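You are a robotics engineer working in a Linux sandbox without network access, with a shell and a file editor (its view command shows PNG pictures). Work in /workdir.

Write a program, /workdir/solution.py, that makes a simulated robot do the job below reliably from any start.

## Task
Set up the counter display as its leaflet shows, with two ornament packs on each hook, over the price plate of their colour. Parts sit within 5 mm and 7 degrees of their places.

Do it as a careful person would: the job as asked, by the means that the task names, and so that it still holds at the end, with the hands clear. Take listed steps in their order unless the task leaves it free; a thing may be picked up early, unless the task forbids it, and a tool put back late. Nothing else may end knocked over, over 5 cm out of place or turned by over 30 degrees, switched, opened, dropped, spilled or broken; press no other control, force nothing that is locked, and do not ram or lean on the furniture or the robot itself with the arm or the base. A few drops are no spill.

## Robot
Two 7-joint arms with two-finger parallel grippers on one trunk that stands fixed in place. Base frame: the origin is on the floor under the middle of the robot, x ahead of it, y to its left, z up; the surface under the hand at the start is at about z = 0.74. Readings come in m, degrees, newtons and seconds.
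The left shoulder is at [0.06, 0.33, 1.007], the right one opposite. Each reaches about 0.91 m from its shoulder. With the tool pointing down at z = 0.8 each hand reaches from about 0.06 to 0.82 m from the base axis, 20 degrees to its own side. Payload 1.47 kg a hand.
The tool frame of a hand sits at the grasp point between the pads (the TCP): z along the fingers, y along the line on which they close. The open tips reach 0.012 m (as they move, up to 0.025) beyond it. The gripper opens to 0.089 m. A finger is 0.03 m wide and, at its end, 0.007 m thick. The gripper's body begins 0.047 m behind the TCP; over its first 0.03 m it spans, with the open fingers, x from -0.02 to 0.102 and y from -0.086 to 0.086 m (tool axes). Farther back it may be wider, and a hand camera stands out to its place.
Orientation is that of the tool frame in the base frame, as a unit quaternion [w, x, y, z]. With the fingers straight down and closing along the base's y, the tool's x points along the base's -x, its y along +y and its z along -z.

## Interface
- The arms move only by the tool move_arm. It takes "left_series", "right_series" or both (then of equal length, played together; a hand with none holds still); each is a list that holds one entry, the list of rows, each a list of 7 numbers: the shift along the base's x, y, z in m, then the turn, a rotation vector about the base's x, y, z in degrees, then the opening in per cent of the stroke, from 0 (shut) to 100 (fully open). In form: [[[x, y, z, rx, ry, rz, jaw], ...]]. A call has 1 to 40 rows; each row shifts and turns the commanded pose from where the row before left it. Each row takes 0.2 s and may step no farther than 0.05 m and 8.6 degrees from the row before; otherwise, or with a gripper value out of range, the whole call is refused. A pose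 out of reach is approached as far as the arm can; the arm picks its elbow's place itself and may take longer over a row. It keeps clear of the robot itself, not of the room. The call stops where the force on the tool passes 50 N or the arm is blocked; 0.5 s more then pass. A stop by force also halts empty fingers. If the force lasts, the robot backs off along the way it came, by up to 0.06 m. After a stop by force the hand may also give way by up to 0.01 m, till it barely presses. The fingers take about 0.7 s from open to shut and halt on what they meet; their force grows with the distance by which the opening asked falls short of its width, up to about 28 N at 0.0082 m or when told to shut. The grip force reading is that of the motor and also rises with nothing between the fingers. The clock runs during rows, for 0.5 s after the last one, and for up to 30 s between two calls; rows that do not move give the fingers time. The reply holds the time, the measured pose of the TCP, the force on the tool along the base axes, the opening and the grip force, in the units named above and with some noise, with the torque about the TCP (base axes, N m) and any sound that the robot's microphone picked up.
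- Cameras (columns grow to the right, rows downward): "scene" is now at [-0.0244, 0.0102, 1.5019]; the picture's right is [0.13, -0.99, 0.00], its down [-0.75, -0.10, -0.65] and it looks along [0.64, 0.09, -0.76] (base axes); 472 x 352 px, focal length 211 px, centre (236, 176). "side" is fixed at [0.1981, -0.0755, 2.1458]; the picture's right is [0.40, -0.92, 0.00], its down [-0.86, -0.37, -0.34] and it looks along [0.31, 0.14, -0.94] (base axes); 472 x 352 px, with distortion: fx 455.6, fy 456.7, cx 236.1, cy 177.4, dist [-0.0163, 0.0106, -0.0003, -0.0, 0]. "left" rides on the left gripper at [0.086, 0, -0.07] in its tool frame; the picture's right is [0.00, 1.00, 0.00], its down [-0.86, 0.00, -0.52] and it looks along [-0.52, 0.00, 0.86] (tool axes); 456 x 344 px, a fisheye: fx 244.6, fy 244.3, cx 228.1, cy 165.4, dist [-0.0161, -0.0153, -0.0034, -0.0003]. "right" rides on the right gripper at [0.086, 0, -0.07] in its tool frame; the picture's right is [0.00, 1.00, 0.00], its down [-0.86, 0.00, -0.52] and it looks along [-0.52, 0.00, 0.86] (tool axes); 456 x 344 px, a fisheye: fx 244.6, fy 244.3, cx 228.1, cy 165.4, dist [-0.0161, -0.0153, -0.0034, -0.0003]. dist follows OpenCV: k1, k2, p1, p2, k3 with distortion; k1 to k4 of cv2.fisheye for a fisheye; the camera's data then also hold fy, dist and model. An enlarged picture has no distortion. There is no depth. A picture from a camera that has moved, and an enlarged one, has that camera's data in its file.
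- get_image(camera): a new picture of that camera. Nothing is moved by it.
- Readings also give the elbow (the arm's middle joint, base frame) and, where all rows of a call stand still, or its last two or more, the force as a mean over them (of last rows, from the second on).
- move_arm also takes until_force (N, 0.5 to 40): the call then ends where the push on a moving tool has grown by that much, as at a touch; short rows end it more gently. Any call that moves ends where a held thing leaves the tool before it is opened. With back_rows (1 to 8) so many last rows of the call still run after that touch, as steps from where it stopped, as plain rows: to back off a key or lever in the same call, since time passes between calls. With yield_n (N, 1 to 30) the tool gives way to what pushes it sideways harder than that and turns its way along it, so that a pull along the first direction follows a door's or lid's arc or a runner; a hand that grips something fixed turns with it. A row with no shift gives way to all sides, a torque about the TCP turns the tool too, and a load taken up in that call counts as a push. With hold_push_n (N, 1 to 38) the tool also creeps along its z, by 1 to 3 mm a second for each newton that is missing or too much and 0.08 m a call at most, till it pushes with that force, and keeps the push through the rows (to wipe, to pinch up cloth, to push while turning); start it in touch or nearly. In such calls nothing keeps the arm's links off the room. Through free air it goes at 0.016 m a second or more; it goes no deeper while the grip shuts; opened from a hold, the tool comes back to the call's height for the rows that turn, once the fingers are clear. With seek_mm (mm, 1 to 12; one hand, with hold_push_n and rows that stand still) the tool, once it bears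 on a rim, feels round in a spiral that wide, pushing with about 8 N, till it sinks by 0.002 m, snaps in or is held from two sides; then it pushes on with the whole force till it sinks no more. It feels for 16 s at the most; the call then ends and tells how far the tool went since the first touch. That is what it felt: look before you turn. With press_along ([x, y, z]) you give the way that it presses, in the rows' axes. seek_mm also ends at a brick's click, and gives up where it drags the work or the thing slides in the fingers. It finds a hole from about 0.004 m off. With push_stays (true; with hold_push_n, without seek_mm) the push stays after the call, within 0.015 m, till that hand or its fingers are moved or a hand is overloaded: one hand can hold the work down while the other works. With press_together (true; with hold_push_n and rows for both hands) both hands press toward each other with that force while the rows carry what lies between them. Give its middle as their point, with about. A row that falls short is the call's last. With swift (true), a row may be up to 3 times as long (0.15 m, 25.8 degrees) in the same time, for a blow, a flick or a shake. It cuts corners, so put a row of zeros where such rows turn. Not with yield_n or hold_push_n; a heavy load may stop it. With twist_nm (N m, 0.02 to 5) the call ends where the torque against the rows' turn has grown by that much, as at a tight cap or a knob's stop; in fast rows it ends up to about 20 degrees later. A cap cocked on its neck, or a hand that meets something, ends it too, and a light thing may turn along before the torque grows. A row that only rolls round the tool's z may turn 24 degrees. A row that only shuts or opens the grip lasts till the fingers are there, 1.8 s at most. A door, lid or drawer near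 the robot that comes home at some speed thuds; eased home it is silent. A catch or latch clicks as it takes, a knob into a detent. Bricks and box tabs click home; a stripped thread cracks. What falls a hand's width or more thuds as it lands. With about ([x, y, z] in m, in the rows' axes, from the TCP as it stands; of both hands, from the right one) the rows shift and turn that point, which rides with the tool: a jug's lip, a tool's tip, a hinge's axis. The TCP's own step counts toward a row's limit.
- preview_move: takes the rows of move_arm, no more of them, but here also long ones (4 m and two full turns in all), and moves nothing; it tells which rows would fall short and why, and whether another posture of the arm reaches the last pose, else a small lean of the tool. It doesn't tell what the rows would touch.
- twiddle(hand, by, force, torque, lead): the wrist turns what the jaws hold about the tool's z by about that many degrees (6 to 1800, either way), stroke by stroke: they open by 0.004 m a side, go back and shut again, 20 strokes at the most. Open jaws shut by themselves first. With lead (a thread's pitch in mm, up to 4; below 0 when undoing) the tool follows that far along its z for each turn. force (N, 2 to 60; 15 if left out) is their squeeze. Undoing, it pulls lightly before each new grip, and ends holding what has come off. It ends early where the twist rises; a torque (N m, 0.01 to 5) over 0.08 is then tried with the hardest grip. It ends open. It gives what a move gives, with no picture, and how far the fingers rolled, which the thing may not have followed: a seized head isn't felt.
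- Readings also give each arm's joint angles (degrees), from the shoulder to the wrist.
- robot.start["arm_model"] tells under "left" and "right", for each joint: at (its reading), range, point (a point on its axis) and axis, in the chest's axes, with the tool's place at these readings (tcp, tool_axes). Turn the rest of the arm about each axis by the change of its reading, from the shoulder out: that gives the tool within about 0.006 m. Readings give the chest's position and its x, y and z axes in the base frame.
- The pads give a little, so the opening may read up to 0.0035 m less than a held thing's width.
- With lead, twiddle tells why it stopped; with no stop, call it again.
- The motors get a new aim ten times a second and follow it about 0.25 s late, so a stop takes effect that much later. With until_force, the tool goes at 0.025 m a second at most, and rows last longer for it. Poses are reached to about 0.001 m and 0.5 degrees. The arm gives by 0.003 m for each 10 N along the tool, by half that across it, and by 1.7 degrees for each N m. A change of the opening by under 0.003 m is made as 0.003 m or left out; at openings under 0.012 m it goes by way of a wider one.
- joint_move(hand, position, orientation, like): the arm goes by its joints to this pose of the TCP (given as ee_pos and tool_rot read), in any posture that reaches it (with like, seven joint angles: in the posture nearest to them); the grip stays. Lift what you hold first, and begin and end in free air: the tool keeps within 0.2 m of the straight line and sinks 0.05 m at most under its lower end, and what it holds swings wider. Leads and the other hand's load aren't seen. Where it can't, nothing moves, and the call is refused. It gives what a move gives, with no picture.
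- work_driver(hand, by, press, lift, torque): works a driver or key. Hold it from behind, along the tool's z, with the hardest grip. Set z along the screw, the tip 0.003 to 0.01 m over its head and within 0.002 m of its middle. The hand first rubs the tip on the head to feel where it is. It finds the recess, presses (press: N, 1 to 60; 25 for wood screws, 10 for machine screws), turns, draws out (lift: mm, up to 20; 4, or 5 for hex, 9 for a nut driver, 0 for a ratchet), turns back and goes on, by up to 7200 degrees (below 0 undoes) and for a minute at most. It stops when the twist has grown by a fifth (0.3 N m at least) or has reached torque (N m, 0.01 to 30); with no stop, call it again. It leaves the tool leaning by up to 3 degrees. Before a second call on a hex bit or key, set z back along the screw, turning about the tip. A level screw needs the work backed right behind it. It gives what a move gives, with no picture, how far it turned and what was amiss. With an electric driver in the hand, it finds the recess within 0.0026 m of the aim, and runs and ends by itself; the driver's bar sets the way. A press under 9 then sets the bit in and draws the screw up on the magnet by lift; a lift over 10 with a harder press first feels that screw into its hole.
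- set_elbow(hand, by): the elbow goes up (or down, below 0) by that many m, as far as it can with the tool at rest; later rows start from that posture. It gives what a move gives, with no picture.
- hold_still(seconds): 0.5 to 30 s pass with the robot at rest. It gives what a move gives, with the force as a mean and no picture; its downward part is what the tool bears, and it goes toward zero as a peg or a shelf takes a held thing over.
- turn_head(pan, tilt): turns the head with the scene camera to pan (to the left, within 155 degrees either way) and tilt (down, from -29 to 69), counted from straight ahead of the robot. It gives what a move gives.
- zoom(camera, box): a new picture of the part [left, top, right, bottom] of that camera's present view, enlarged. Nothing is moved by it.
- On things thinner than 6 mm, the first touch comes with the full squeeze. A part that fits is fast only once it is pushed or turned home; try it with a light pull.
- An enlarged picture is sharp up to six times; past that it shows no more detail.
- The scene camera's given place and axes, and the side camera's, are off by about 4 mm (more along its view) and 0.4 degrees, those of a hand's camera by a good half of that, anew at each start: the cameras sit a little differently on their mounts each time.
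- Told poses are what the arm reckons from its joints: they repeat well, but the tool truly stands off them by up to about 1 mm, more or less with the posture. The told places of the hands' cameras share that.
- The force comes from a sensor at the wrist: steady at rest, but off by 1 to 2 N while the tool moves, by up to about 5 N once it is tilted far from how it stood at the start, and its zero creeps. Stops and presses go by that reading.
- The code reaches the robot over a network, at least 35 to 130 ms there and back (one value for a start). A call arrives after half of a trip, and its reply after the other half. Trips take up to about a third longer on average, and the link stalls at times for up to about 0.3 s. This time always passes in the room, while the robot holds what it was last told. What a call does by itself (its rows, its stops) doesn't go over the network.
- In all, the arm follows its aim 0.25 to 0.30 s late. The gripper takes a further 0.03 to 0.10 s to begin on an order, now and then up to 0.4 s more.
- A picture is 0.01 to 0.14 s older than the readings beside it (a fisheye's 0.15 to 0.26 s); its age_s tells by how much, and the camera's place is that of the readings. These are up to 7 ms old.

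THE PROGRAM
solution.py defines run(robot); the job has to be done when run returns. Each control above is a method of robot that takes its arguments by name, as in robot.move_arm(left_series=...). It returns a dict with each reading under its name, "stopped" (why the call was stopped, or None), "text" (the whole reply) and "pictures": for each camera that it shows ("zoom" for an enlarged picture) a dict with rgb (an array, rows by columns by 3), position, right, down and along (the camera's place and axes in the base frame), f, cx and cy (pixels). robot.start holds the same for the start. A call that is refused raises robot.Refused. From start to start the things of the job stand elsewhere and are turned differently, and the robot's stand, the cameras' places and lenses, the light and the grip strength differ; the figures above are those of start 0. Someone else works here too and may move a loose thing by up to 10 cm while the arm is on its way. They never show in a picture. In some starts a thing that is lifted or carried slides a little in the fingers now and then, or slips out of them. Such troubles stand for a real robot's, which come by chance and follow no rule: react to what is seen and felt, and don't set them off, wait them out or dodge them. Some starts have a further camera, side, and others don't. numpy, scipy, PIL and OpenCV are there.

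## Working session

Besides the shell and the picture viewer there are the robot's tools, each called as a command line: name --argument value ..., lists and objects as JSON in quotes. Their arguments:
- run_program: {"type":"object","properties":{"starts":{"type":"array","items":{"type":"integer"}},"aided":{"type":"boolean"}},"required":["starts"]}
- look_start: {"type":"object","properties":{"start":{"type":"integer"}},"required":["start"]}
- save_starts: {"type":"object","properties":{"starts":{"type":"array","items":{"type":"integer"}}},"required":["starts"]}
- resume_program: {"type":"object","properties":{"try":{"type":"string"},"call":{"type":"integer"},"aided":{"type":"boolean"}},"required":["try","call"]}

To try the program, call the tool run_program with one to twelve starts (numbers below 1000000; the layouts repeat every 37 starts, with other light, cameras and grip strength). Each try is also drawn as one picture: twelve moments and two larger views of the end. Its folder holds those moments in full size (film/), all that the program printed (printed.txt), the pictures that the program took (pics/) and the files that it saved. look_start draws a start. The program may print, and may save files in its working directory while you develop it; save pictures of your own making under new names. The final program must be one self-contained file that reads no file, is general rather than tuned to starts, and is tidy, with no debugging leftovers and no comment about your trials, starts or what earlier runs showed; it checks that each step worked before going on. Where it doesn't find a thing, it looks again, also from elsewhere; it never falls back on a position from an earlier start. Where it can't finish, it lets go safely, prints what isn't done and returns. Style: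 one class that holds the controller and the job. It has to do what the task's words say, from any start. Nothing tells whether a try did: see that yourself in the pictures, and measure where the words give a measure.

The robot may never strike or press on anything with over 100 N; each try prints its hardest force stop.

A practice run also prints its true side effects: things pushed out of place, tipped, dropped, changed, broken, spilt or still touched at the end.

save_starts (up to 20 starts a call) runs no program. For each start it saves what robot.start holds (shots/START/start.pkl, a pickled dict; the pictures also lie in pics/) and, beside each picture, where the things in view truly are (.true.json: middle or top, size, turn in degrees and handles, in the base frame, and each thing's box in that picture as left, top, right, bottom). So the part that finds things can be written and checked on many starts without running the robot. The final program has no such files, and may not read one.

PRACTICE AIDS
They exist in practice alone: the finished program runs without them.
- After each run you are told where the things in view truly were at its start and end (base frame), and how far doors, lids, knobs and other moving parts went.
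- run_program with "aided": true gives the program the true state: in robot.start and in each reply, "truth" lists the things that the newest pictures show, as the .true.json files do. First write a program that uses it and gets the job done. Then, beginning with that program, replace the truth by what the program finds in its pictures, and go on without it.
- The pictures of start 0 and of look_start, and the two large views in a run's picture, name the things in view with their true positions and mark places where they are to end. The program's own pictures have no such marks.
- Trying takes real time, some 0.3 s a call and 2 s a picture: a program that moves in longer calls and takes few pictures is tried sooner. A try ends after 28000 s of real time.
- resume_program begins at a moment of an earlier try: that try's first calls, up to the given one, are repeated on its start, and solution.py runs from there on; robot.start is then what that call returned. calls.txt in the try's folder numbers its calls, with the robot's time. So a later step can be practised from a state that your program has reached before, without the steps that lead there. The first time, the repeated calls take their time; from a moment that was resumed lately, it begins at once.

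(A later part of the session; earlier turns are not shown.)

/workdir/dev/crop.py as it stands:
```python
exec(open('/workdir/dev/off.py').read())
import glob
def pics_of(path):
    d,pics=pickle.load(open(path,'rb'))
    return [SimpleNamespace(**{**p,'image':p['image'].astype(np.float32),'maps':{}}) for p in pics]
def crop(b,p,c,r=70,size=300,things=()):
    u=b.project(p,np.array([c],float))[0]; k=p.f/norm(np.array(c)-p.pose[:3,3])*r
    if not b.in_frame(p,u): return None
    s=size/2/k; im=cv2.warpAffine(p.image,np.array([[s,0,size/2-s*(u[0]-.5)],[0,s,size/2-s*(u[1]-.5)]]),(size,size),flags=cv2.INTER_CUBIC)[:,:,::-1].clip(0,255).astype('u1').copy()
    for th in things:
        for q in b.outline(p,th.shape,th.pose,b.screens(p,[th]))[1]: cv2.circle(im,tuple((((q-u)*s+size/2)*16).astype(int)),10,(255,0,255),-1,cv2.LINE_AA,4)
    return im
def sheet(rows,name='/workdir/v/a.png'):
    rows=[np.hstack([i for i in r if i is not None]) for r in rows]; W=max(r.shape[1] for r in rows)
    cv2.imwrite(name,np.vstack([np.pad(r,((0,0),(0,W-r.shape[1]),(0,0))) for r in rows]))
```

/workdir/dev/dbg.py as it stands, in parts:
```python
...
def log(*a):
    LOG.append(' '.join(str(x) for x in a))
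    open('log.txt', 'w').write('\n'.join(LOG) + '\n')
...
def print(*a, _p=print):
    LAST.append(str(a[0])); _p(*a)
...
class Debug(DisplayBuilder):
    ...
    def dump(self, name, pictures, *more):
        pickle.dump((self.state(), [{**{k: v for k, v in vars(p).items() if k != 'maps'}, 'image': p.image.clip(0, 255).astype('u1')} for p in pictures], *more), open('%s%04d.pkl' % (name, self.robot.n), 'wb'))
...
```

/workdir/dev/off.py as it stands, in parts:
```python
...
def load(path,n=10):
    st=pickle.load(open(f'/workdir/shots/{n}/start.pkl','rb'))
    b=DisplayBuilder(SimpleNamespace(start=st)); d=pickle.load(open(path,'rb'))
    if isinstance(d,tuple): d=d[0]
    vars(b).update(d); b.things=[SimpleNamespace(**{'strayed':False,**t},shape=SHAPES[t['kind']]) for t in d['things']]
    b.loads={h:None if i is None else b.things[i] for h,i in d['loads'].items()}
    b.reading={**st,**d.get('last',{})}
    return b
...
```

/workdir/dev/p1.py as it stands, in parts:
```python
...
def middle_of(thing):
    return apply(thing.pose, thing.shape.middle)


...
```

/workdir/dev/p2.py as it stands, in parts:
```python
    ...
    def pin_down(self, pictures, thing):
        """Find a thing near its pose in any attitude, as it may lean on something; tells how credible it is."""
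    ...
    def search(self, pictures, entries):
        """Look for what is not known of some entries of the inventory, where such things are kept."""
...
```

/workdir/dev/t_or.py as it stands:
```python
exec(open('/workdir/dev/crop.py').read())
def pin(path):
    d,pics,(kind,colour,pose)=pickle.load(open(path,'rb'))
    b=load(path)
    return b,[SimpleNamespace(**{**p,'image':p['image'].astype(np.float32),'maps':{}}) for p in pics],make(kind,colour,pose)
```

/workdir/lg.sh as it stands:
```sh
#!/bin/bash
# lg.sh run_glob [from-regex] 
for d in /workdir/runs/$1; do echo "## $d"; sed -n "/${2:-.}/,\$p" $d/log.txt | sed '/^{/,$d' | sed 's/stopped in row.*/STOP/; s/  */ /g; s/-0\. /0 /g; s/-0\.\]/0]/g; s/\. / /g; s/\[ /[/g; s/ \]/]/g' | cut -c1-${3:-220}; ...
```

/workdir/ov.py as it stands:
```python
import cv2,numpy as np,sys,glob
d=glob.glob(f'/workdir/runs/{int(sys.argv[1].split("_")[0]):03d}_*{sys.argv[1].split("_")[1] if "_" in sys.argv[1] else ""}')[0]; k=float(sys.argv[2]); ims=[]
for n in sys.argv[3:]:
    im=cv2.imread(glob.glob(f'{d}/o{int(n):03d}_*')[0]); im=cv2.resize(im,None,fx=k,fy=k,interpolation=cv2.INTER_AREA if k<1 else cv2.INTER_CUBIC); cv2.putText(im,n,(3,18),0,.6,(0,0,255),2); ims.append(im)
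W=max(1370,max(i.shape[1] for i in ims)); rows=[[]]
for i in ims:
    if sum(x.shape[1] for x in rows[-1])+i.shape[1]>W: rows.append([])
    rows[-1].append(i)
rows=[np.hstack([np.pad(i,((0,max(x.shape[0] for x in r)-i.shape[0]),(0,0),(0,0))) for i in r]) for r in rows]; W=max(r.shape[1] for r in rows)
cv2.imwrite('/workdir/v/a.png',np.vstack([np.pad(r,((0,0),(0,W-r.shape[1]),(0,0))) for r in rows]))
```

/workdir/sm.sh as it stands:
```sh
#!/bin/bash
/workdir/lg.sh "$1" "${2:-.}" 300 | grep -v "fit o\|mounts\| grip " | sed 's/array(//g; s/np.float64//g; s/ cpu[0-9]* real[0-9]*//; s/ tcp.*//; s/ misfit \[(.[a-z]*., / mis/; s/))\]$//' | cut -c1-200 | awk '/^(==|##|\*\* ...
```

View /workdir/v/a.png

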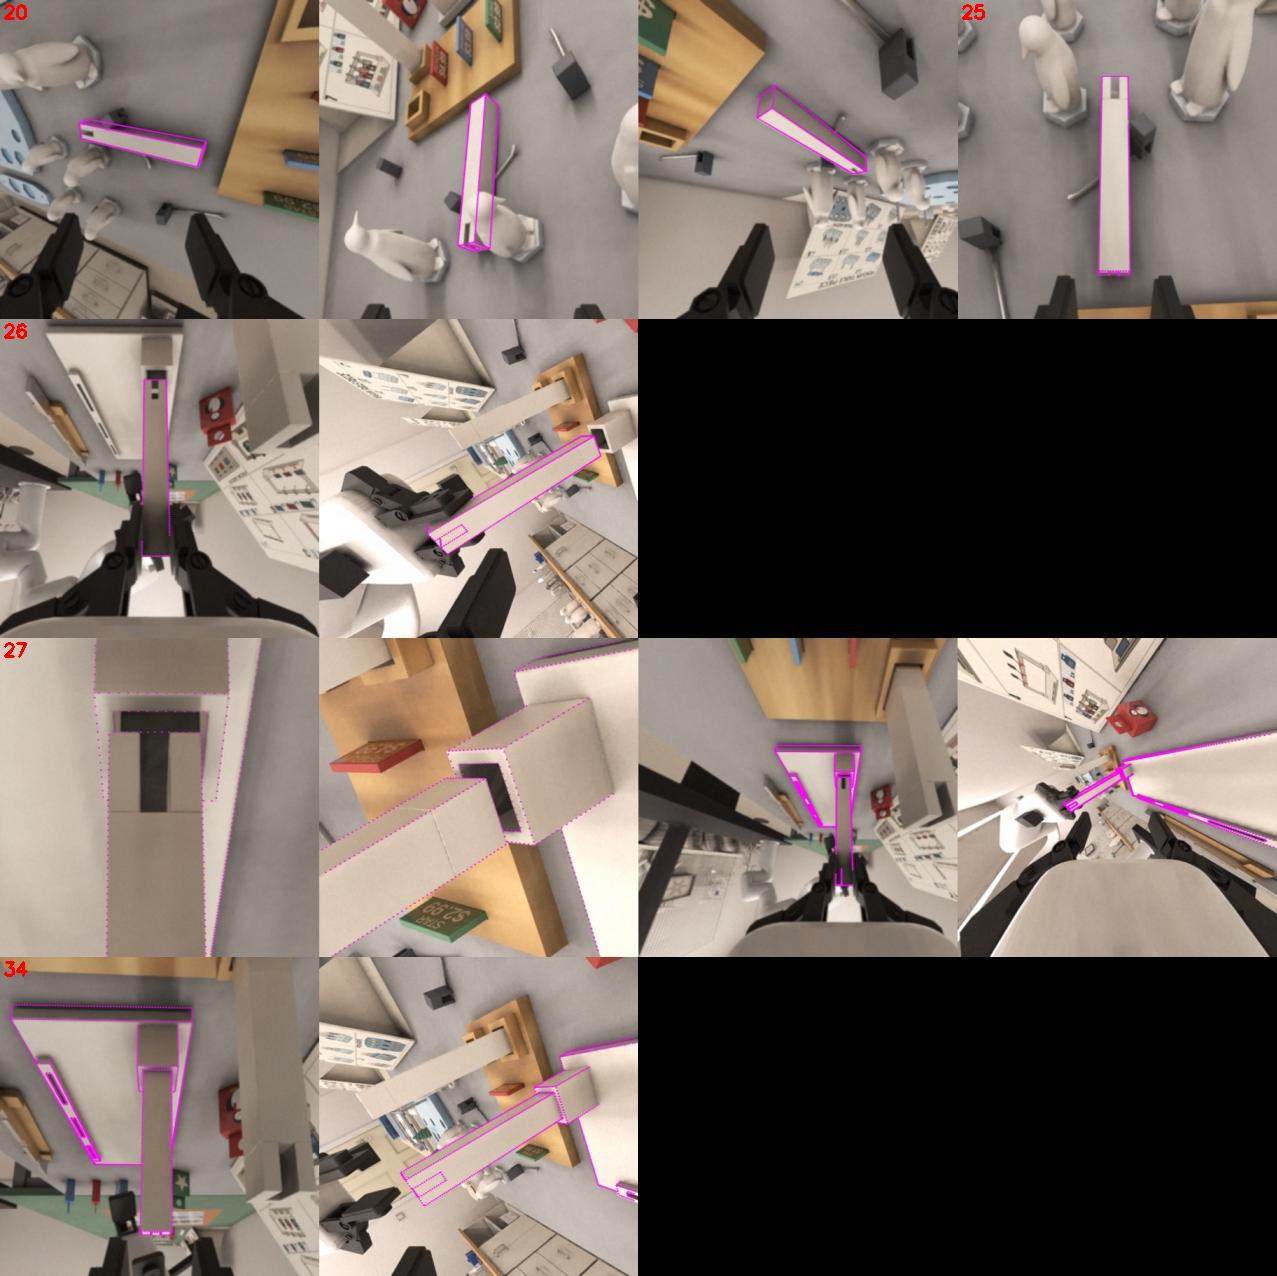

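```bash
cd /workdir; ./sm.sh "025_start3" | cut -c1-600 | head -30; ./sm.sh "025_start21" | cut -c1-500 | head -30
```

```text
## /workdir/runs/025_start3 |search o4 missing [] weak [] | aside hook [575 -325.] up [0 0 1.] | pick right hook [779 16 740.] w 12.5 tilt 30 cost 9.0 | #100 stop2.5 2.9 
== #105 t160 upright -1 | pick left upright [723 308 745.] w 20 tilt 15 cost 1.9 | #136 stop1.5 34.7  | #139 stop1.5 35.5  | #142 stop1.5 1.8  | mis0.7, 0.4)] True
== #147 t234 upright 1 | pick left upright [735 238 745.] w 20 tilt 30 cost 2.9 | #176 stop1.5 12.9  | mis0.9, 0.4)] True
== #182 t293 bar 0 | pick left bar [527 38 744.] w 6 tilt 30 cost 2.9 | DROP [605 61 983.]
** #199 SETBACK Setback: the bar slipped out of the left hand [[605.0, 61.0, 982.0], [299.0, -619.0, 1083.0]] | misfit [] True |search o19 missing [('bar', None)] weak [] | PIN o21 bar [665 48 755.] -> [652 46 761.] up [-0.07 1 -0.01] merit 0.83 cpu 20 | ORIENT bar [0 180 0]
== #227 t364 bar 0 | pick left bar [655 35 761.] w 22 tilt 4 cost 4.4 | #253 stop1.5 20.5  | #256 stop1.5 0.9  | mis1.0, 0.8)] True
== #261 t439 hook blue | pick right hook [575 -324 740.] w 12.5 tilt 60 cost 5.6 | #294 stop1.5 6.7  | #295 stop7 7.0  | ROCKED 10 False 3.7
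== #305 t520 hook blue | #316 stop1.5 20.9  | #319 stop1.5 21.2  | #322 stop1.5 21.2  | #325 stop1.5 21.2  | #328 stop1.5 21.0  | #331 stop1.5 21.1  | #334 stop1.5 21.3  | #337 stop1.5 21.2  | #340 stop1.5 21.2  | #343 stop1.5 21.0 
== #344 t571 hook blue | #355 stop1.5 6.9  | #356 stop7 7.5  | ROCKED 10 False 3.9
== #366 t602 hook blue | #377 stop1.5 7.2  | #378 stop7 7.6  | ROCKED 10 False 4.1
== #388 t633 hook blue | aside hook [575 -325.] up [0 0 1.] | #403 stop2.5 2.8 
== #408 t670 hook blue | pick right hook [574 -324 740.] w 12.5 tilt 60 cost 5.5 | #443 stop1.5 7.0  | #444 stop7 7.1  | ROCKED 10 False 3.1
== #454 t751 hook blue | #465 stop1.5 20.9  | #468 stop1.5 20.7  | #471 stop1.5 20.7  | #474 stop1.5 20.6  | #477 stop1.5 20.9  | #480 stop1.5 20.6  | #483 stop1.5 20.7  | #486 stop1.5 20.9  | #489 stop1.5 20.8  | #492 stop1.5 20.8 
== #493 t803 hook blue | #504 stop1.5 6.9  | #505 stop7 7.2  | ROCKED 10 False 4.1
== #515 t835 hook blue | #526 stop1.5 7.0  | #527 stop7 7.3  | ROCKED 10 False 4.1
== #537 t867 hook blue | #548 stop1.5 6.6  | #549 stop7 7.3  | ROCKED 10 False 2.9
== #559 t898 hook blue | aside hook [575 -325.] up [0 0 1.] | #575 stop2.5 1.6 
== #580 t938 hook blue | pick right hook [572 -323 740.] w 12.5 tilt 60 cost 5.5 | SLIDE 3.9 | #614 stop1.5 6.9  | #615 stop7 7.0  | ROCKED 10 False 3.4
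== #625 t1014 hook blue | #636 stop1.5 6.3  | #637 stop7 6.6  | ROCKED 10 False 4.1
== #647 t1045 hook blue | #658 stop1.5 6.7  | #659 stop7 7.0  | #666 stop 4.7 out of reach | ROCKED 10 False 3.4
== #669 t1075 hook blue
** #678 SETBACK Setback: the hook and its place do not show as they should [[567.0, 79.0, 912.0], [712.0, 80.0, 943.0]] | shares ba 0.87/0.70 up 0.83/0.54 up 0.85/0.55 ba 0.42/0.62 | mis0.8, 0.9), ('up', 0.7, 1.2), ('ba', 10.3, 1.3)] True |search o90 missing [] weak []
== #696 t1093 hook blue | #706 stop3 10.7  | aside hook [525 -275.] up [0 0 1.] | SLIDE 3.7
END #733 pics 267 t1166

## /workdir/runs/025_start21 |search o4 missing [] weak []
== #77 t79 upright -1 | pick left upright [731 219 745.] w 20 tilt 15 cost 1.8 | #102 stop1.5 12.1  | mis0.8, 0.0)] True
== #108 t155 upright 1 | pick left upright [732 290 745.] w 20 tilt 0 cost 2.0 | #137 stop1.5 1.7  | mis0.3, 0.7)] True
== #142 t215 bar 0 | pick right bar [665 -206 740.] w 6 tilt 0 cost 3.0 | DROP [598 -22 973.]
** #161 SETBACK Setback: the bar slipped out of the right hand [[299.0, 619.0, 1083.0], [598.0, -22.0, 973.0]] | misfit [] True |search o16 missing [('bar', None)] weak []
== #175 t262 hook blue | pick left hook [632 358 740.] w 12.5 tilt 0 cost 3.1
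== #201 t304 hook blue | SLIDE 9.6
== #204 t307 hook blue | #215 stop1.5 2.7  | mis0.8, 1.0)] True
== #221 t328 hook red | pick left hook [677 342 740.] w 12.5 tilt 0 cost 3.2 | #248 stop1.5 2.6  | mis0.4, 2.5)] True
== #254 t381 hook green | pick left hook [498 274 740.] w 12.5 tilt 15 cost 3.3 | #282 stop1.5 2.5  | mis1.6, 1.9)] True
== #287 t436 plate blue | aside plate [475 200.] up [0 0 1.] | pick left plate [648 255 745.] w 4 tilt 15 cost 5.4 | #309 stop2.5 2.8 
== #314 t488 plate blue | pick right plate [475 199 740.] w 4 tilt 30 cost 3.0 | DROP [581 17 1002.]
** #332 SETBACK Setback: the plate slipped out of the right hand [[299.0, 619.0, 1082.0], [581.0, 17.0, 1002.0]] | shares ba 0.91/0.58 up 0.93/0.51 up 0.92/0.51 ba 0.91/0.54 ho 0.85/0.54 ho 0.85/0.53 ho 0.90/0.54 | mis0.4, 0.6), ('up', 0.5, 0.3), ('ba', 0.3, 2.1), ('ho', 1.1, 1.3), ('ho', 1.3, 0.7), ('ho', 1.4, 1.4)] True |search o38 missing [('plate', 'blue')] weak [] | PIN o40 plate [434 -145 763.] -> [443 -161 775.] up [0 0 1.] merit 0.59 cpu 13 | PIN o41 plate [859 658 742.] -> [868 646 770.
== #447 t708 plate blue
** #447 SETBACK Setback: no plate is found [[300.0, 619.0, 1082.0], [754.0, -193.0, 906.0]] | shares ba 0.91/0.58 up 0.93/0.51 up 0.93/0.51 ba 0.92/0.54 ho 0.88/0.54 ho 0.85/0.53 ho 0.91/0.54 | mis0.4, 0.6), ('up', 0.5, 0.4), ('ba', 0.3, 2.1), ('ho', 1.0, 1.4), ('ho', 1.3, 0.8), ('ho', 1.3, 1.4)] True |search o44 missing [('plate', 'blue')] weak []
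== #516 t794 plate blue
** #516 SETBACK Setback: no plate is found [[300.0, 619.0, 1083.0], [299.0, -618.0, 1082.0]] | shares ba 0.91/0.58 up 0.93/0.50 up 0.92/0.51 ba 0.92/0.54 ho 0.79/0.54 ho 0.86/0.53 ho 0.90/0.54 | mis0.4, 0.6), ('up', 0.6, 0.3), ('ba', 0.4, 2.1), ('ho', 1.0, 1.4), ('ho', 1.2, 0.8), ('ho', 1.3, 1.3)] True |search o47 missing [('plate', 'blue')] weak [] | PIN o49 plate [585 673 742.] -> [566 693 747.] up [-0.33 -0.95 0] merit 0.39 cpu 11 | PIN o50 plate [463 -188 763.] -> [450 -170 765.] up [-1 -0.0
== #634 t1016 plate blue
** #634 SETBACK Setback: no plate is found [[300.0, 620.0, 1082.0], [300.0, -618.0, 1083.0]] | shares ba 0.90/0.58 up 0.93/0.51 up 0.93/0.51 ba 0.91/0.54 ho 0.79/0.54 ho 0.86/0.53 ho 0.90/0.54 | mis0.4, 0.7), ('up', 0.6, 0.3), ('ba', 0.4, 2.1), ('ho', 1.0, 1.4), ('ho', 1.3, 0.8), ('ho', 1.3, 1.4)] True |search o53 missing [('plate', 'blue')] weak []
== #700 t1090 plate blue
** #700 SETBACK Setback: no plate is found [[299.0, 619.0, 1082.0], [299.0, -618.0, 1083.0]] | shares ba 0.91/0.58 up 0.92/0.51 up 0.93/0.51 ba 0.91/0.54 ho 0.84/0.54 ho 0.85/0.53 ho 0.90/0.54 | mis0.5, 0.6), ('up', 0.6, 0.3), ('ba', 0.3, 2.1), ('ho', 1.0, 1.4), ('ho', 1.3, 0.8), ('ho', 1.3, 1.4)] True |search o56 missing [('plate', 'blue')] weak []
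== #769 t1175 plate blue
** #769 SETBACK Setback: no plate is found [[299.0, 618.0, 1082.0], [300.0, -618.0, 1082.0]] | shares ba 0.91/0.58 up 0.92/0.51 up 0.93/0.51 ba 0.91/0.54 ho 0.86/0.54 ho 0.85/0.53 ho 0.91/0.54 | mis0.5, 0.6), ('up', 0.6, 0.3), ('ba', 0.3, 2.1), ('ho', 1.0, 1.5), ('ho', 1.3, 0.8), ('ho', 1.3, 1.4)] True |search o59 missing [('plate', 'blue')] weak []
== #838 t1258 plate blue
** #838 SETBACK Setback: no plate is found [[300.0, 619.0, 1083.0], [300.0, -618.0, 1083.0]] | shares ba 0.91/0.58 up 0.92/0.51 up 0.93/0.51 ba 0.91/0.54 ho 0.79/0.54 ho 0.85/0.53 ho 0.91/0.54 | mis0.5, 0.6), ('up', 0.6, 0.3), ('ba', 0.4, 2.1), ('ho', 1.0, 1.4), ('ho', 1.3, 0.8), ('ho', 1.3, 1.4)] True |search o62 missing [('plate', 'blue')] weak []
== #905 t1334 plate blue
END #905 pics 436 t1334
```

```bash
cd /workdir; sed -n '/#199 SETBACK/,/== #305/p' runs/025_start3/log.txt | grep "fit o\|PIN" | cut -c1-200; python3 ov.py 25_3 0.7 21 22 23 24 25 28
```

```text
  fit o18 base 0.86/0.70 [ 0.1 -0.2  0.  -0.  -0.   0. ] ; upright 0.90/0.61 [-0.6 -0.   0.   0.  -0.  -0.4] ; upright 0.90/0.60 [-0.6 -0.1  0.  -0.1  0.  -0.5] wob [1.4]
  fit o20 bar 0.38/0.65 [ 0.4  0.5 -0.   0.2  0.   0.1] wob [0.5]
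  PIN o21 bar [665.  48. 755.] -> [652.  46. 761.] up [-0.07  1.   -0.01] merit 0.83 cpu 20
  fit o22 bar 0.68/0.44 [-0.4  0.  -0.2 -0.  -0.1 -0. ] wob [0.3]
  fit o23 bar 0.74/0.90 [-1.1 -0.5 -0.2 -0.6  0.4  0.1] wob [1.6 1.6]
  fit o24 bar 0.74/1.48 [-1.9  0.6  0.1 -0.1  0.2  0.3] ; upright 0.85/1.30 [-0.8 -0.2  0.1  0.   0.  -0.1] ; upright 0.85/1.10 [-1.3 -0.2 -0.  -0.3  0.1  0. ] wob [1.4 1.2 1.2 1.4 1.5]
  fit o25 bar 0.71/1.05 [-1.3 -0.1  0.2  1.1  0.1  0. ] ; upright 0.75/0.59 [-0.3  0.1 -0.1  0.   0.2 -0.4] ; upright 0.80/0.75 [ 0.   0.3 -0.2  0.2  0.  -0.4] wob [1.7 1.6]
  fit o26 hook 0.77/0.67 [-0.9  0.3 -0.  -0.  -0.   0.4] wob [1.]
  fit o27 hook 0.80/1.02 [-2.   0.  -1.8 -0.2  0.9  0. ] wob [1.1 0.9]
  fit o28 hook 0.81/1.78 [-2.2 -0.1  0.   0.3  1.4 -0. ] ; bar 0.68/1.08 [ 0.4 -1.2 -0.3 -0.3 -0.   0.2] ; base 0.80/0.50 [ 0.5 -0.   0.  -0.  -0.  -0.3] wob [1.6 0.8 1.6 0.8]
  fit o29 hook 0.77/0.92 [-0.4 -0.  -1.6 -0.5  0.6  0.4] wob [1.1 1.1]
  fit o30 hook 0.76/0.84 [ 0.2 -0.  -0.7  0.1 -0.2  0.1] wob [1.2 1.2]
  fit o31 hook 0.73/0.81 [ 0.3  0.  -0.   0.3  0.2 -0.2] wob [1.  0.9]
```

View /workdir/v/a.png

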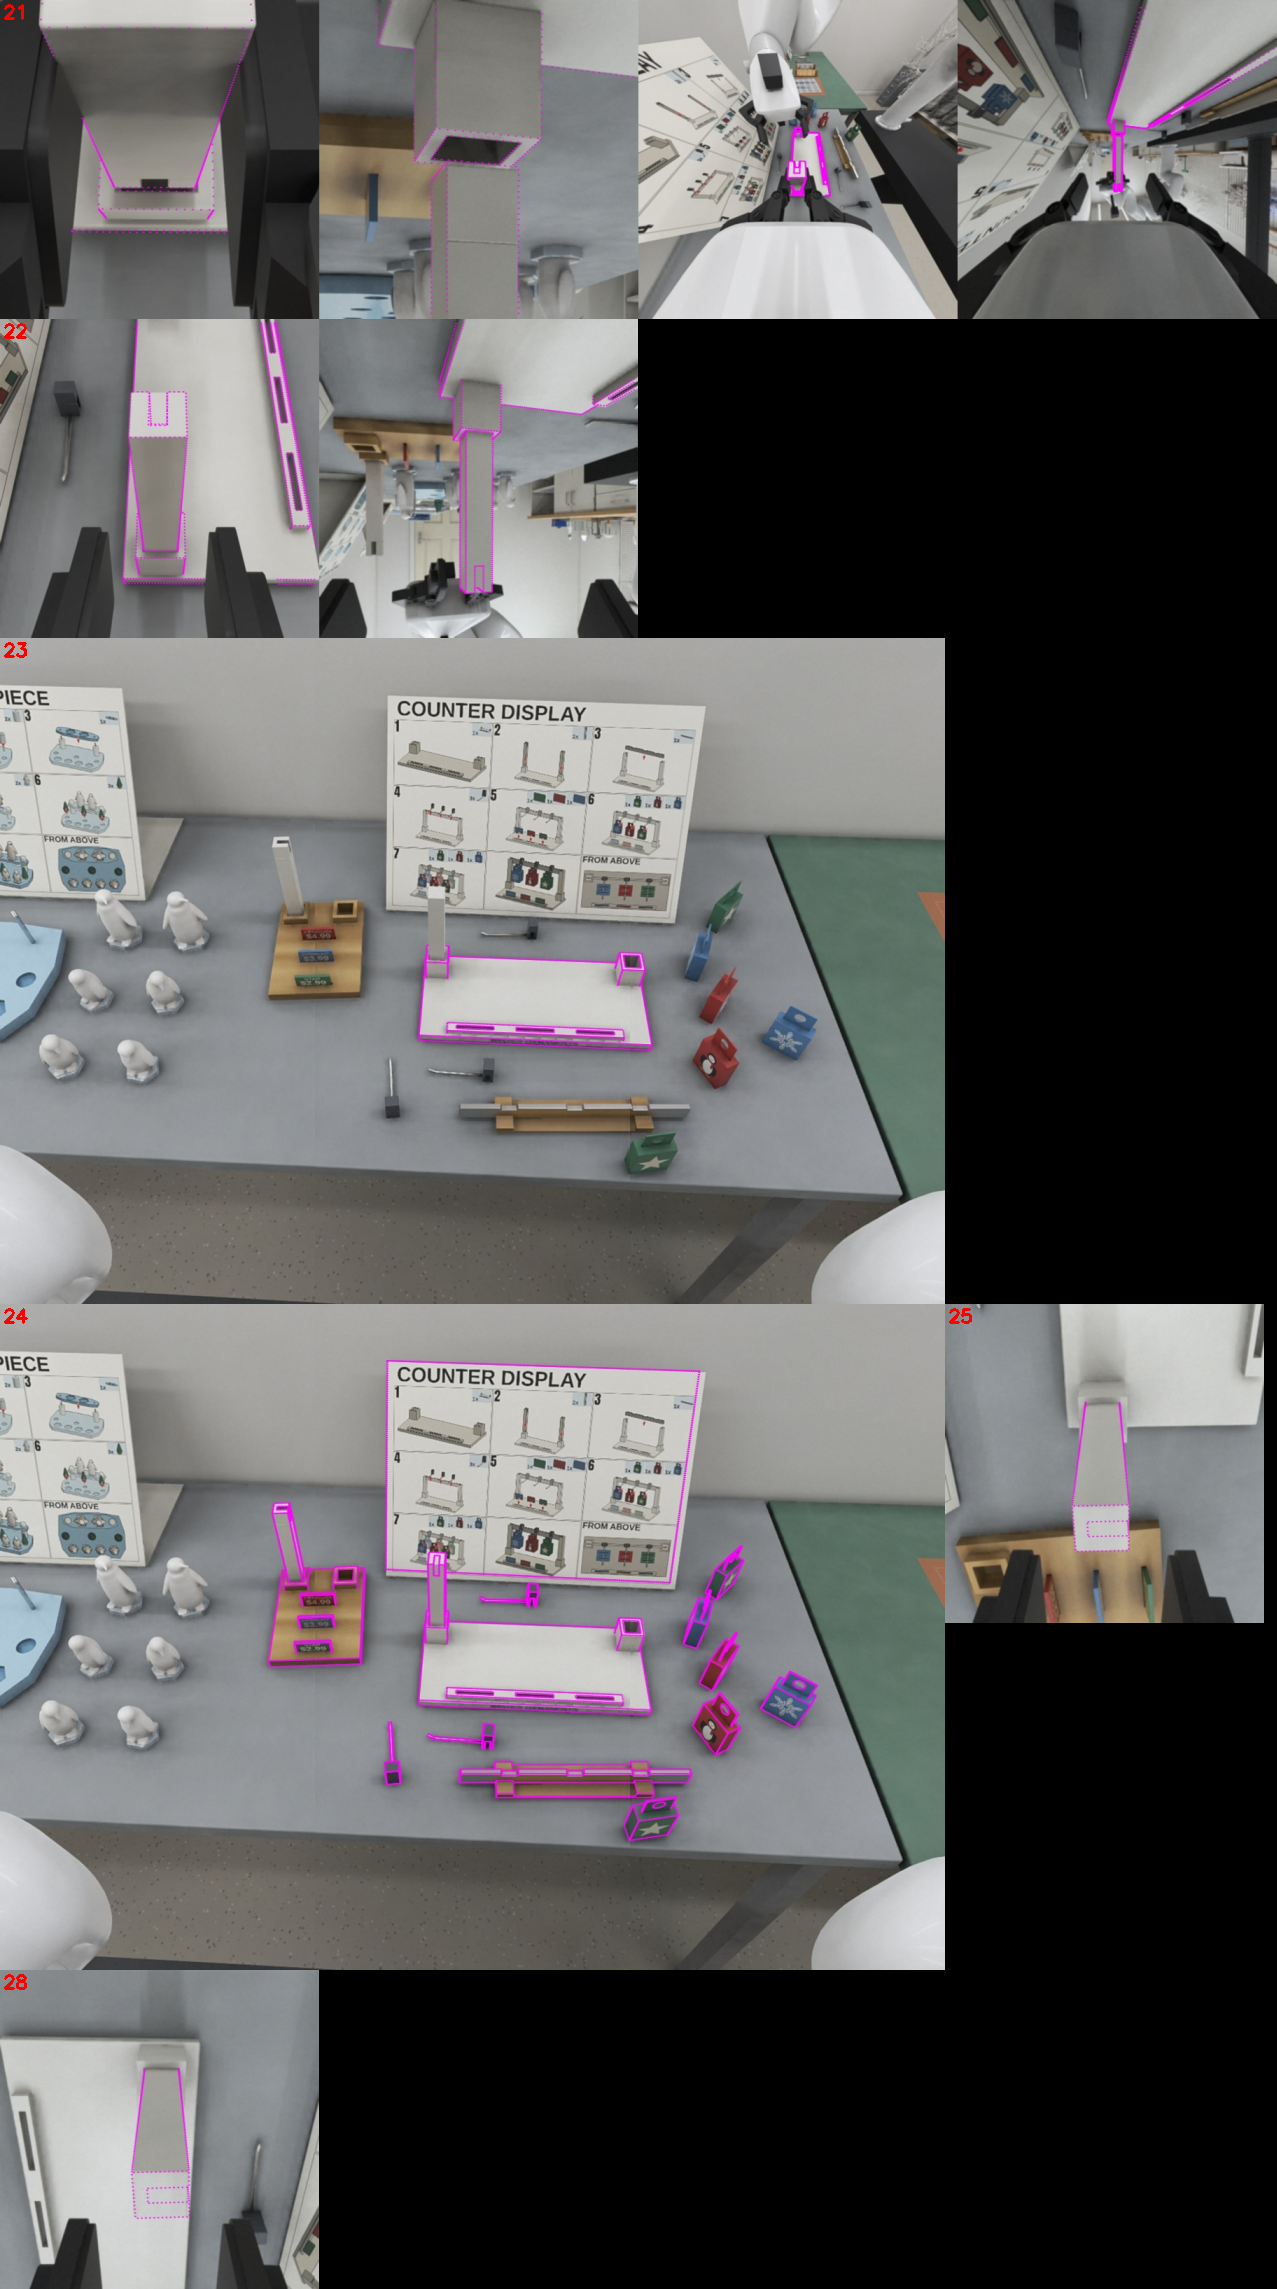

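```bash
cd /workdir; sed -i 's/:03d}_\*{/:03d}_start{/' ov.py; python3 ov.py 25_3 0.7 21 22 25 28
```

```text
(no output)
```

View /workdir/v/a.png

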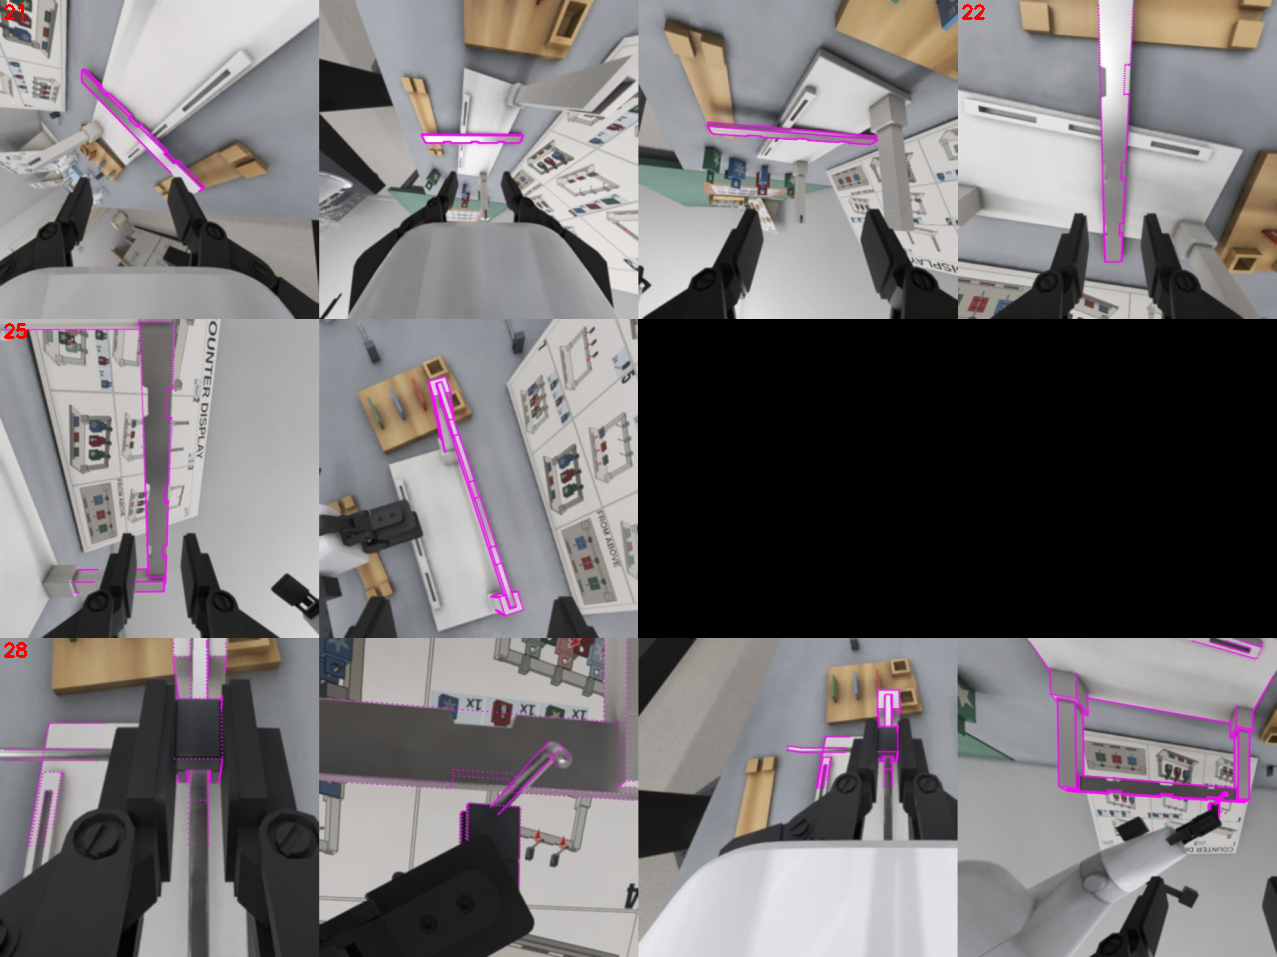

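```bash
cd /workdir/dev; python3 - <<'E'
exec(open('t_or.py').read())
import re
for d in sorted(glob.glob('/workdir/runs/02[2-5]_*')):
    L=[l for l in open(d+'/log.txt') if 'PIN o' in l] if os.path.exists(d+'/log.txt') else []
    P=sorted(glob.glob(d+'/pin*.pkl'))
    out=[]
    for l,p in zip(L,P):
        m=float(re.search(r'merit (\S+)',l).group(1)); k=l.split()[2]
        if m>0.6 and k in('upright','bar','plate'): out.append((k,p[-8:-4],m))
    if out: print(d[-11:],len(L),len(P),out)
E
```

```text
/024_start2 3 3 [('plate', '0341', 0.93)]
024_start43 1 1 [('plate', '0327', 0.97)]
024_start44 1 1 [('plate', '0440', 0.91)]
024_start58 10 10 [('bar', '0184', 0.78), ('bar', '0238', 0.62), ('bar', '0262', 0.64), ('bar', '0312', 0.66)]
/024_start7 1 1 [('upright', '0123', 0.77)]
025_start13 7 7 [('upright', '0121', 0.64), ('upright', '0151', 0.66), ('upright', '0166', 0.76), ('upright', '0229', 0.89)]
025_start19 2 2 [('upright', '0117', 0.89), ('upright', '0189', 0.85)]
025_start21 6 6 [('plate', '0412', 0.64), ('plate', '0447', 0.66)]
/025_start3 1 1 [('bar', '0227', 0.83)]
/025_start5 4 4 [('plate', '0617', 0.96)]
/025_start7 1 1 [('upright', '0120', 0.71)]
/025_start9 14 14 [('upright', '0286', 0.82)]
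```

```bash
cd /workdir; ./sm.sh "025_start19" | cut -c1-450 | head -34; ./sm.sh "025_start11" | grep -B1 -A1 "stopped" | cut -c1-500
```

```text
## /workdir/runs/025_start19 |search o4 missing [] weak []
== #79 t82 upright -1 | pick left upright [693 199 745.] w 20 tilt 15 cost 1.9
** #91 SETBACK Setback: the upright slipped out of the left hand [[633.0, -66.0, 956.0], [299.0, -620.0, 1081.0]] | misfit [] True |search o8 missing [('upright', 'pale')] weak [] | PIN o10 upright [677 -95 762.] -> [678 -94 762.] up [-0.01 1 0] merit 0.89 cpu 18 | ORIENT upright [-127 127 0]
== #117 t162 upright -1 | pick right upright [687 -20 762.] w 20 tilt 15 cost 3.1 | mis1.3, 0.5)] True
== #148 t234 upright 1 | pick left upright [718 265 745.] w 20 tilt 15 cost 1.8
** #161 SETBACK Setback: the upright slipped out of the left hand [[633.0, 123.0, 959.0], [299.0, -619.0, 1082.0]] | misfit [] True |search o17 missing [('upright', 'pale')] weak [] | PIN o19 upright [628 64 762.] -> [627 64 762.] up [0.01 1 0] merit 0.85 cpu 21
== #189 t298 upright 1 | aside upright [475 150.] up [0 0 1.] | pick left upright [597 -5 762.] w 20 tilt 0 cost 9.7 | #209 stop2.5 2.9 
== #214 t363 upright 1 | pick left upright [477 149 740.] w 20 tilt 0 cost 1.8 | ORIENT upright [0 0 90.]
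== #225 t384 upright 1 | pick left upright [476 148 740.] w 20 tilt 0 cost 1.8 | ORIENT upright [0 0 180.]
== #231 t397 upright 1 | pick left upright [476 150 740.] w 20 tilt 0 cost 1.8 | ORIENT upright [0 0 180.]
== #237 t410 upright 1 | pick left upright [476 148 740.] w 20 tilt 0 cost 1.8 | ORIENT upright [0 0 180.]
== #243 t424 upright 1 | pick left upright [476 150 740.] w 20 tilt 0 cost 1.8 | ORIENT upright [0 0 180.]
== #249 t438 upright 1 | pick left upright [476 148 740.] w 20 tilt 0 cost 1.8 | ORIENT upright [0 0 180.]
== #255 t451 upright 1 | pick left upright [476 150 740.] w 20 tilt 0 cost 1.8
== #261 t465 upright 1 | pick left upright [477 149 740.] w 20 tilt 0 cost 1.8 | ORIENT upright [0 0 180.]
== #267 t477 upright 1 | pick left upright [476 148 740.] w 20 tilt 0 cost 1.8 | ORIENT upright [0 0 180.]
== #274 t491 upright 1 | pick left upright [476 150 740.] w 20 tilt 0 cost 1.8 | #285 stop10 18.8 
** #285 SETBACK Setback: the left arm stopped: STOP | misfit [] True |search o34 missing [] weak []
== #300 t527 upright 1 | #303 stop10 20.0 
** #303 SETBACK Setback: the left arm stopped: STOP
END #307 pics 124 t552
== #79 t83 upright -1 | pick left upright [794 271 745.] w 20 tilt 15 cost 1.8 | #93 stop10 11.1 
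** #93 SETBACK Setback: the left arm stopped: STOP | misfit [] True |search o8 missing [] weak []
== #110 t155 upright -1 | SLIDE 19.7
```

```bash
cd /workdir; tail -n 32 runs/025_start19/log.txt | head -14 | cut -c1-250; cat runs/025_start19/printed.txt | head; tail -12 runs/025_start19/calls.txt | cut -c1-250
```

```text
== #274 t491 cpu208 real903 upright 1
 pick left upright [476. 150. 740.] w 20 tilt 0 cost 1.8 tcp [ -0.  -0. 138.]
  fit o32 upright 0.79/0.55 [-0.4  0.7 -0.   0.   0.  -3.1] wob [0.3]
   #282 grip l 0 20.1 25.5
   #285 stop10 18.8 
** #285 SETBACK Setback: the left arm stopped: stopped in row 3 (left hand): the force on the tool changed by as much as was asked; the commanded pose now lies on the row's line, as far along as the tool got. [[613.0, 119.0, 956.0], [301.0, -618.0, 1
  fit o33 base 0.91/0.63 [ 0.1  0.1  0.  -0.   0.  -0. ] ; upright 0.89/0.60 [-0.  -0.   0.   0.1 -0.1  0.5] wob [0.2]
  misfit [] True
search o34 missing [] weak []
== #300 t527 cpu216 real959 upright 1
   #303 stop10 20.0 
** #303 SETBACK Setback: the left arm stopped: stopped in row 3 (left hand): the force on the tool changed by as much as was asked; the commanded pose now lies on the row's line, as far along as the tool got. [[614.0, 120.0, 957.0], [301.0, -618.0, 1
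END #307 pics 124 t552 cpu226 real1003
{'joint_move': (85, 244), 'turn_head': (4, 4), 'get_image': (4, 2), 'zoom': (120, 76), 'hold_still': (19, 18), 'move_arm': (75, 239)}
Setback: the upright slipped out of the left hand.
Setback: the upright slipped out of the left hand.
Setback: the left arm stopped: stopped in row 3 (left hand): the force on the tool changed by as much as was asked; the commanded pose now lies on the row's line, as far along as the tool got.
Setback: the left arm stopped: stopped in row 3 (left hand): the force on the tool changed by as much as was asked; the commanded pose now lies on the row's line, as far along as the tool got.
Setback: the upright slipped out of the left hand.
Not done: the upright for place 1.
Not done: the bar for place 0.
Not done: the hook for place blue.
Not done: the hook for place red.
Not done: the hook for place green.
296 527.5 s zoom
297 527.6 s zoom
298 527.8 s zoom
299 527.9 s zoom
300 528.1 s zoom
301 537.2 s joint_move
302 539.5 s joint_move
303 540.9 s move_arm
304 541.9 s move_arm
305 548.6 s joint_move
306 550.0 s joint_move
307 552.3 s joint_move
```

View /workdir/runs/025_start19/film.png

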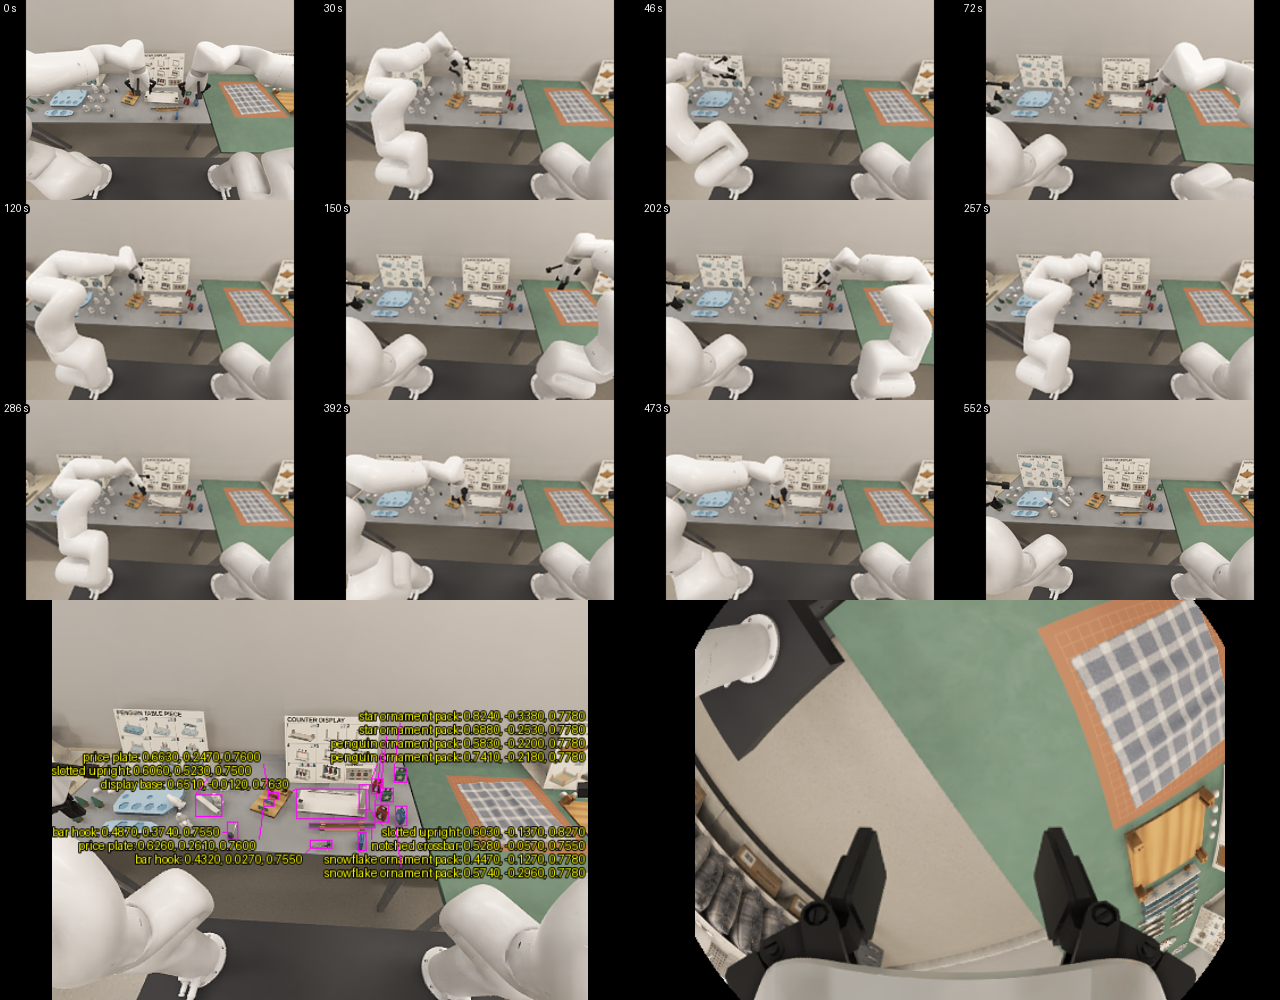

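```bash
cd /workdir/dev; cat > t_or2.py <<'E'
exec(open('t_or.py').read())
cases=['024_start2/pin0341','024_start43/pin0327','024_start44/pin0440','025_start5/pin0617','024_start7/pin0123','025_start13/pin0229','025_start19/pin0117','025_start19/pin0189','025_start7/pin0120','025_start9/pin0286','025_start3/pin0227']
out=[]
for c in cases:
    b,pics,t=pin(f'/workdir/runs/{c}.pkl'); m=b.pin_down(pics,t); out.append((c,t.pose)); print(c,round(m,2),middle_of(t).round(),t.pose[2,:3].round(2))
pickle.dump(out,open('pinned.pkl','wb'))
E
python3 t_or2.py; python3 - <<'E'
exec(open('/workdir/dev/t_or.py').read())
rows=[]
for c,pose in pickle.load(open('/workdir/dev/pinned.pkl','rb'))[:4]:
    b,pics,t=pin(f'/workdir/runs/{c}.pkl'); t.pose=pose
    rows.append([crop(b,p,middle_of(t),32,220) for p in pics])
sheet([rows[0]+rows[1],rows[2]+rows[3]])
E
```

```text
024_start2/pin0341 0.93 [452.  74. 753.] [0. 1. 0.]
024_start43/pin0327 0.97 [483. 125. 741.] [-0.  1. -0.]
024_start44/pin0440 0.91 [368. 101. 754.] [-0. -0.  1.]
025_start5/pin0617 0.96 [607.  31. 741.] [ 0.  1. -0.]
024_start7/pin0123 0.78 [550. 111. 792.] [-0.01 -1.    0.08]
025_start13/pin0229 0.88 [563. 112. 780.] [-0.97 -0.02  0.24]
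025_start19/pin0117 0.89 [678. -94. 762.] [-0.01  1.    0.  ]
025_start19/pin0189 0.85 [627.  64. 762.] [0.01 1.   0.  ]
025_start7/pin0120 0.71 [668. 111. 750.] [0.01 1.   0.  ]
025_start9/pin0286 0.82 [641. 523. 753.] [-1.    0.02  0.04]
025_start3/pin0227 0.82 [652.  46. 761.] [-0.07  1.   -0.01]
```

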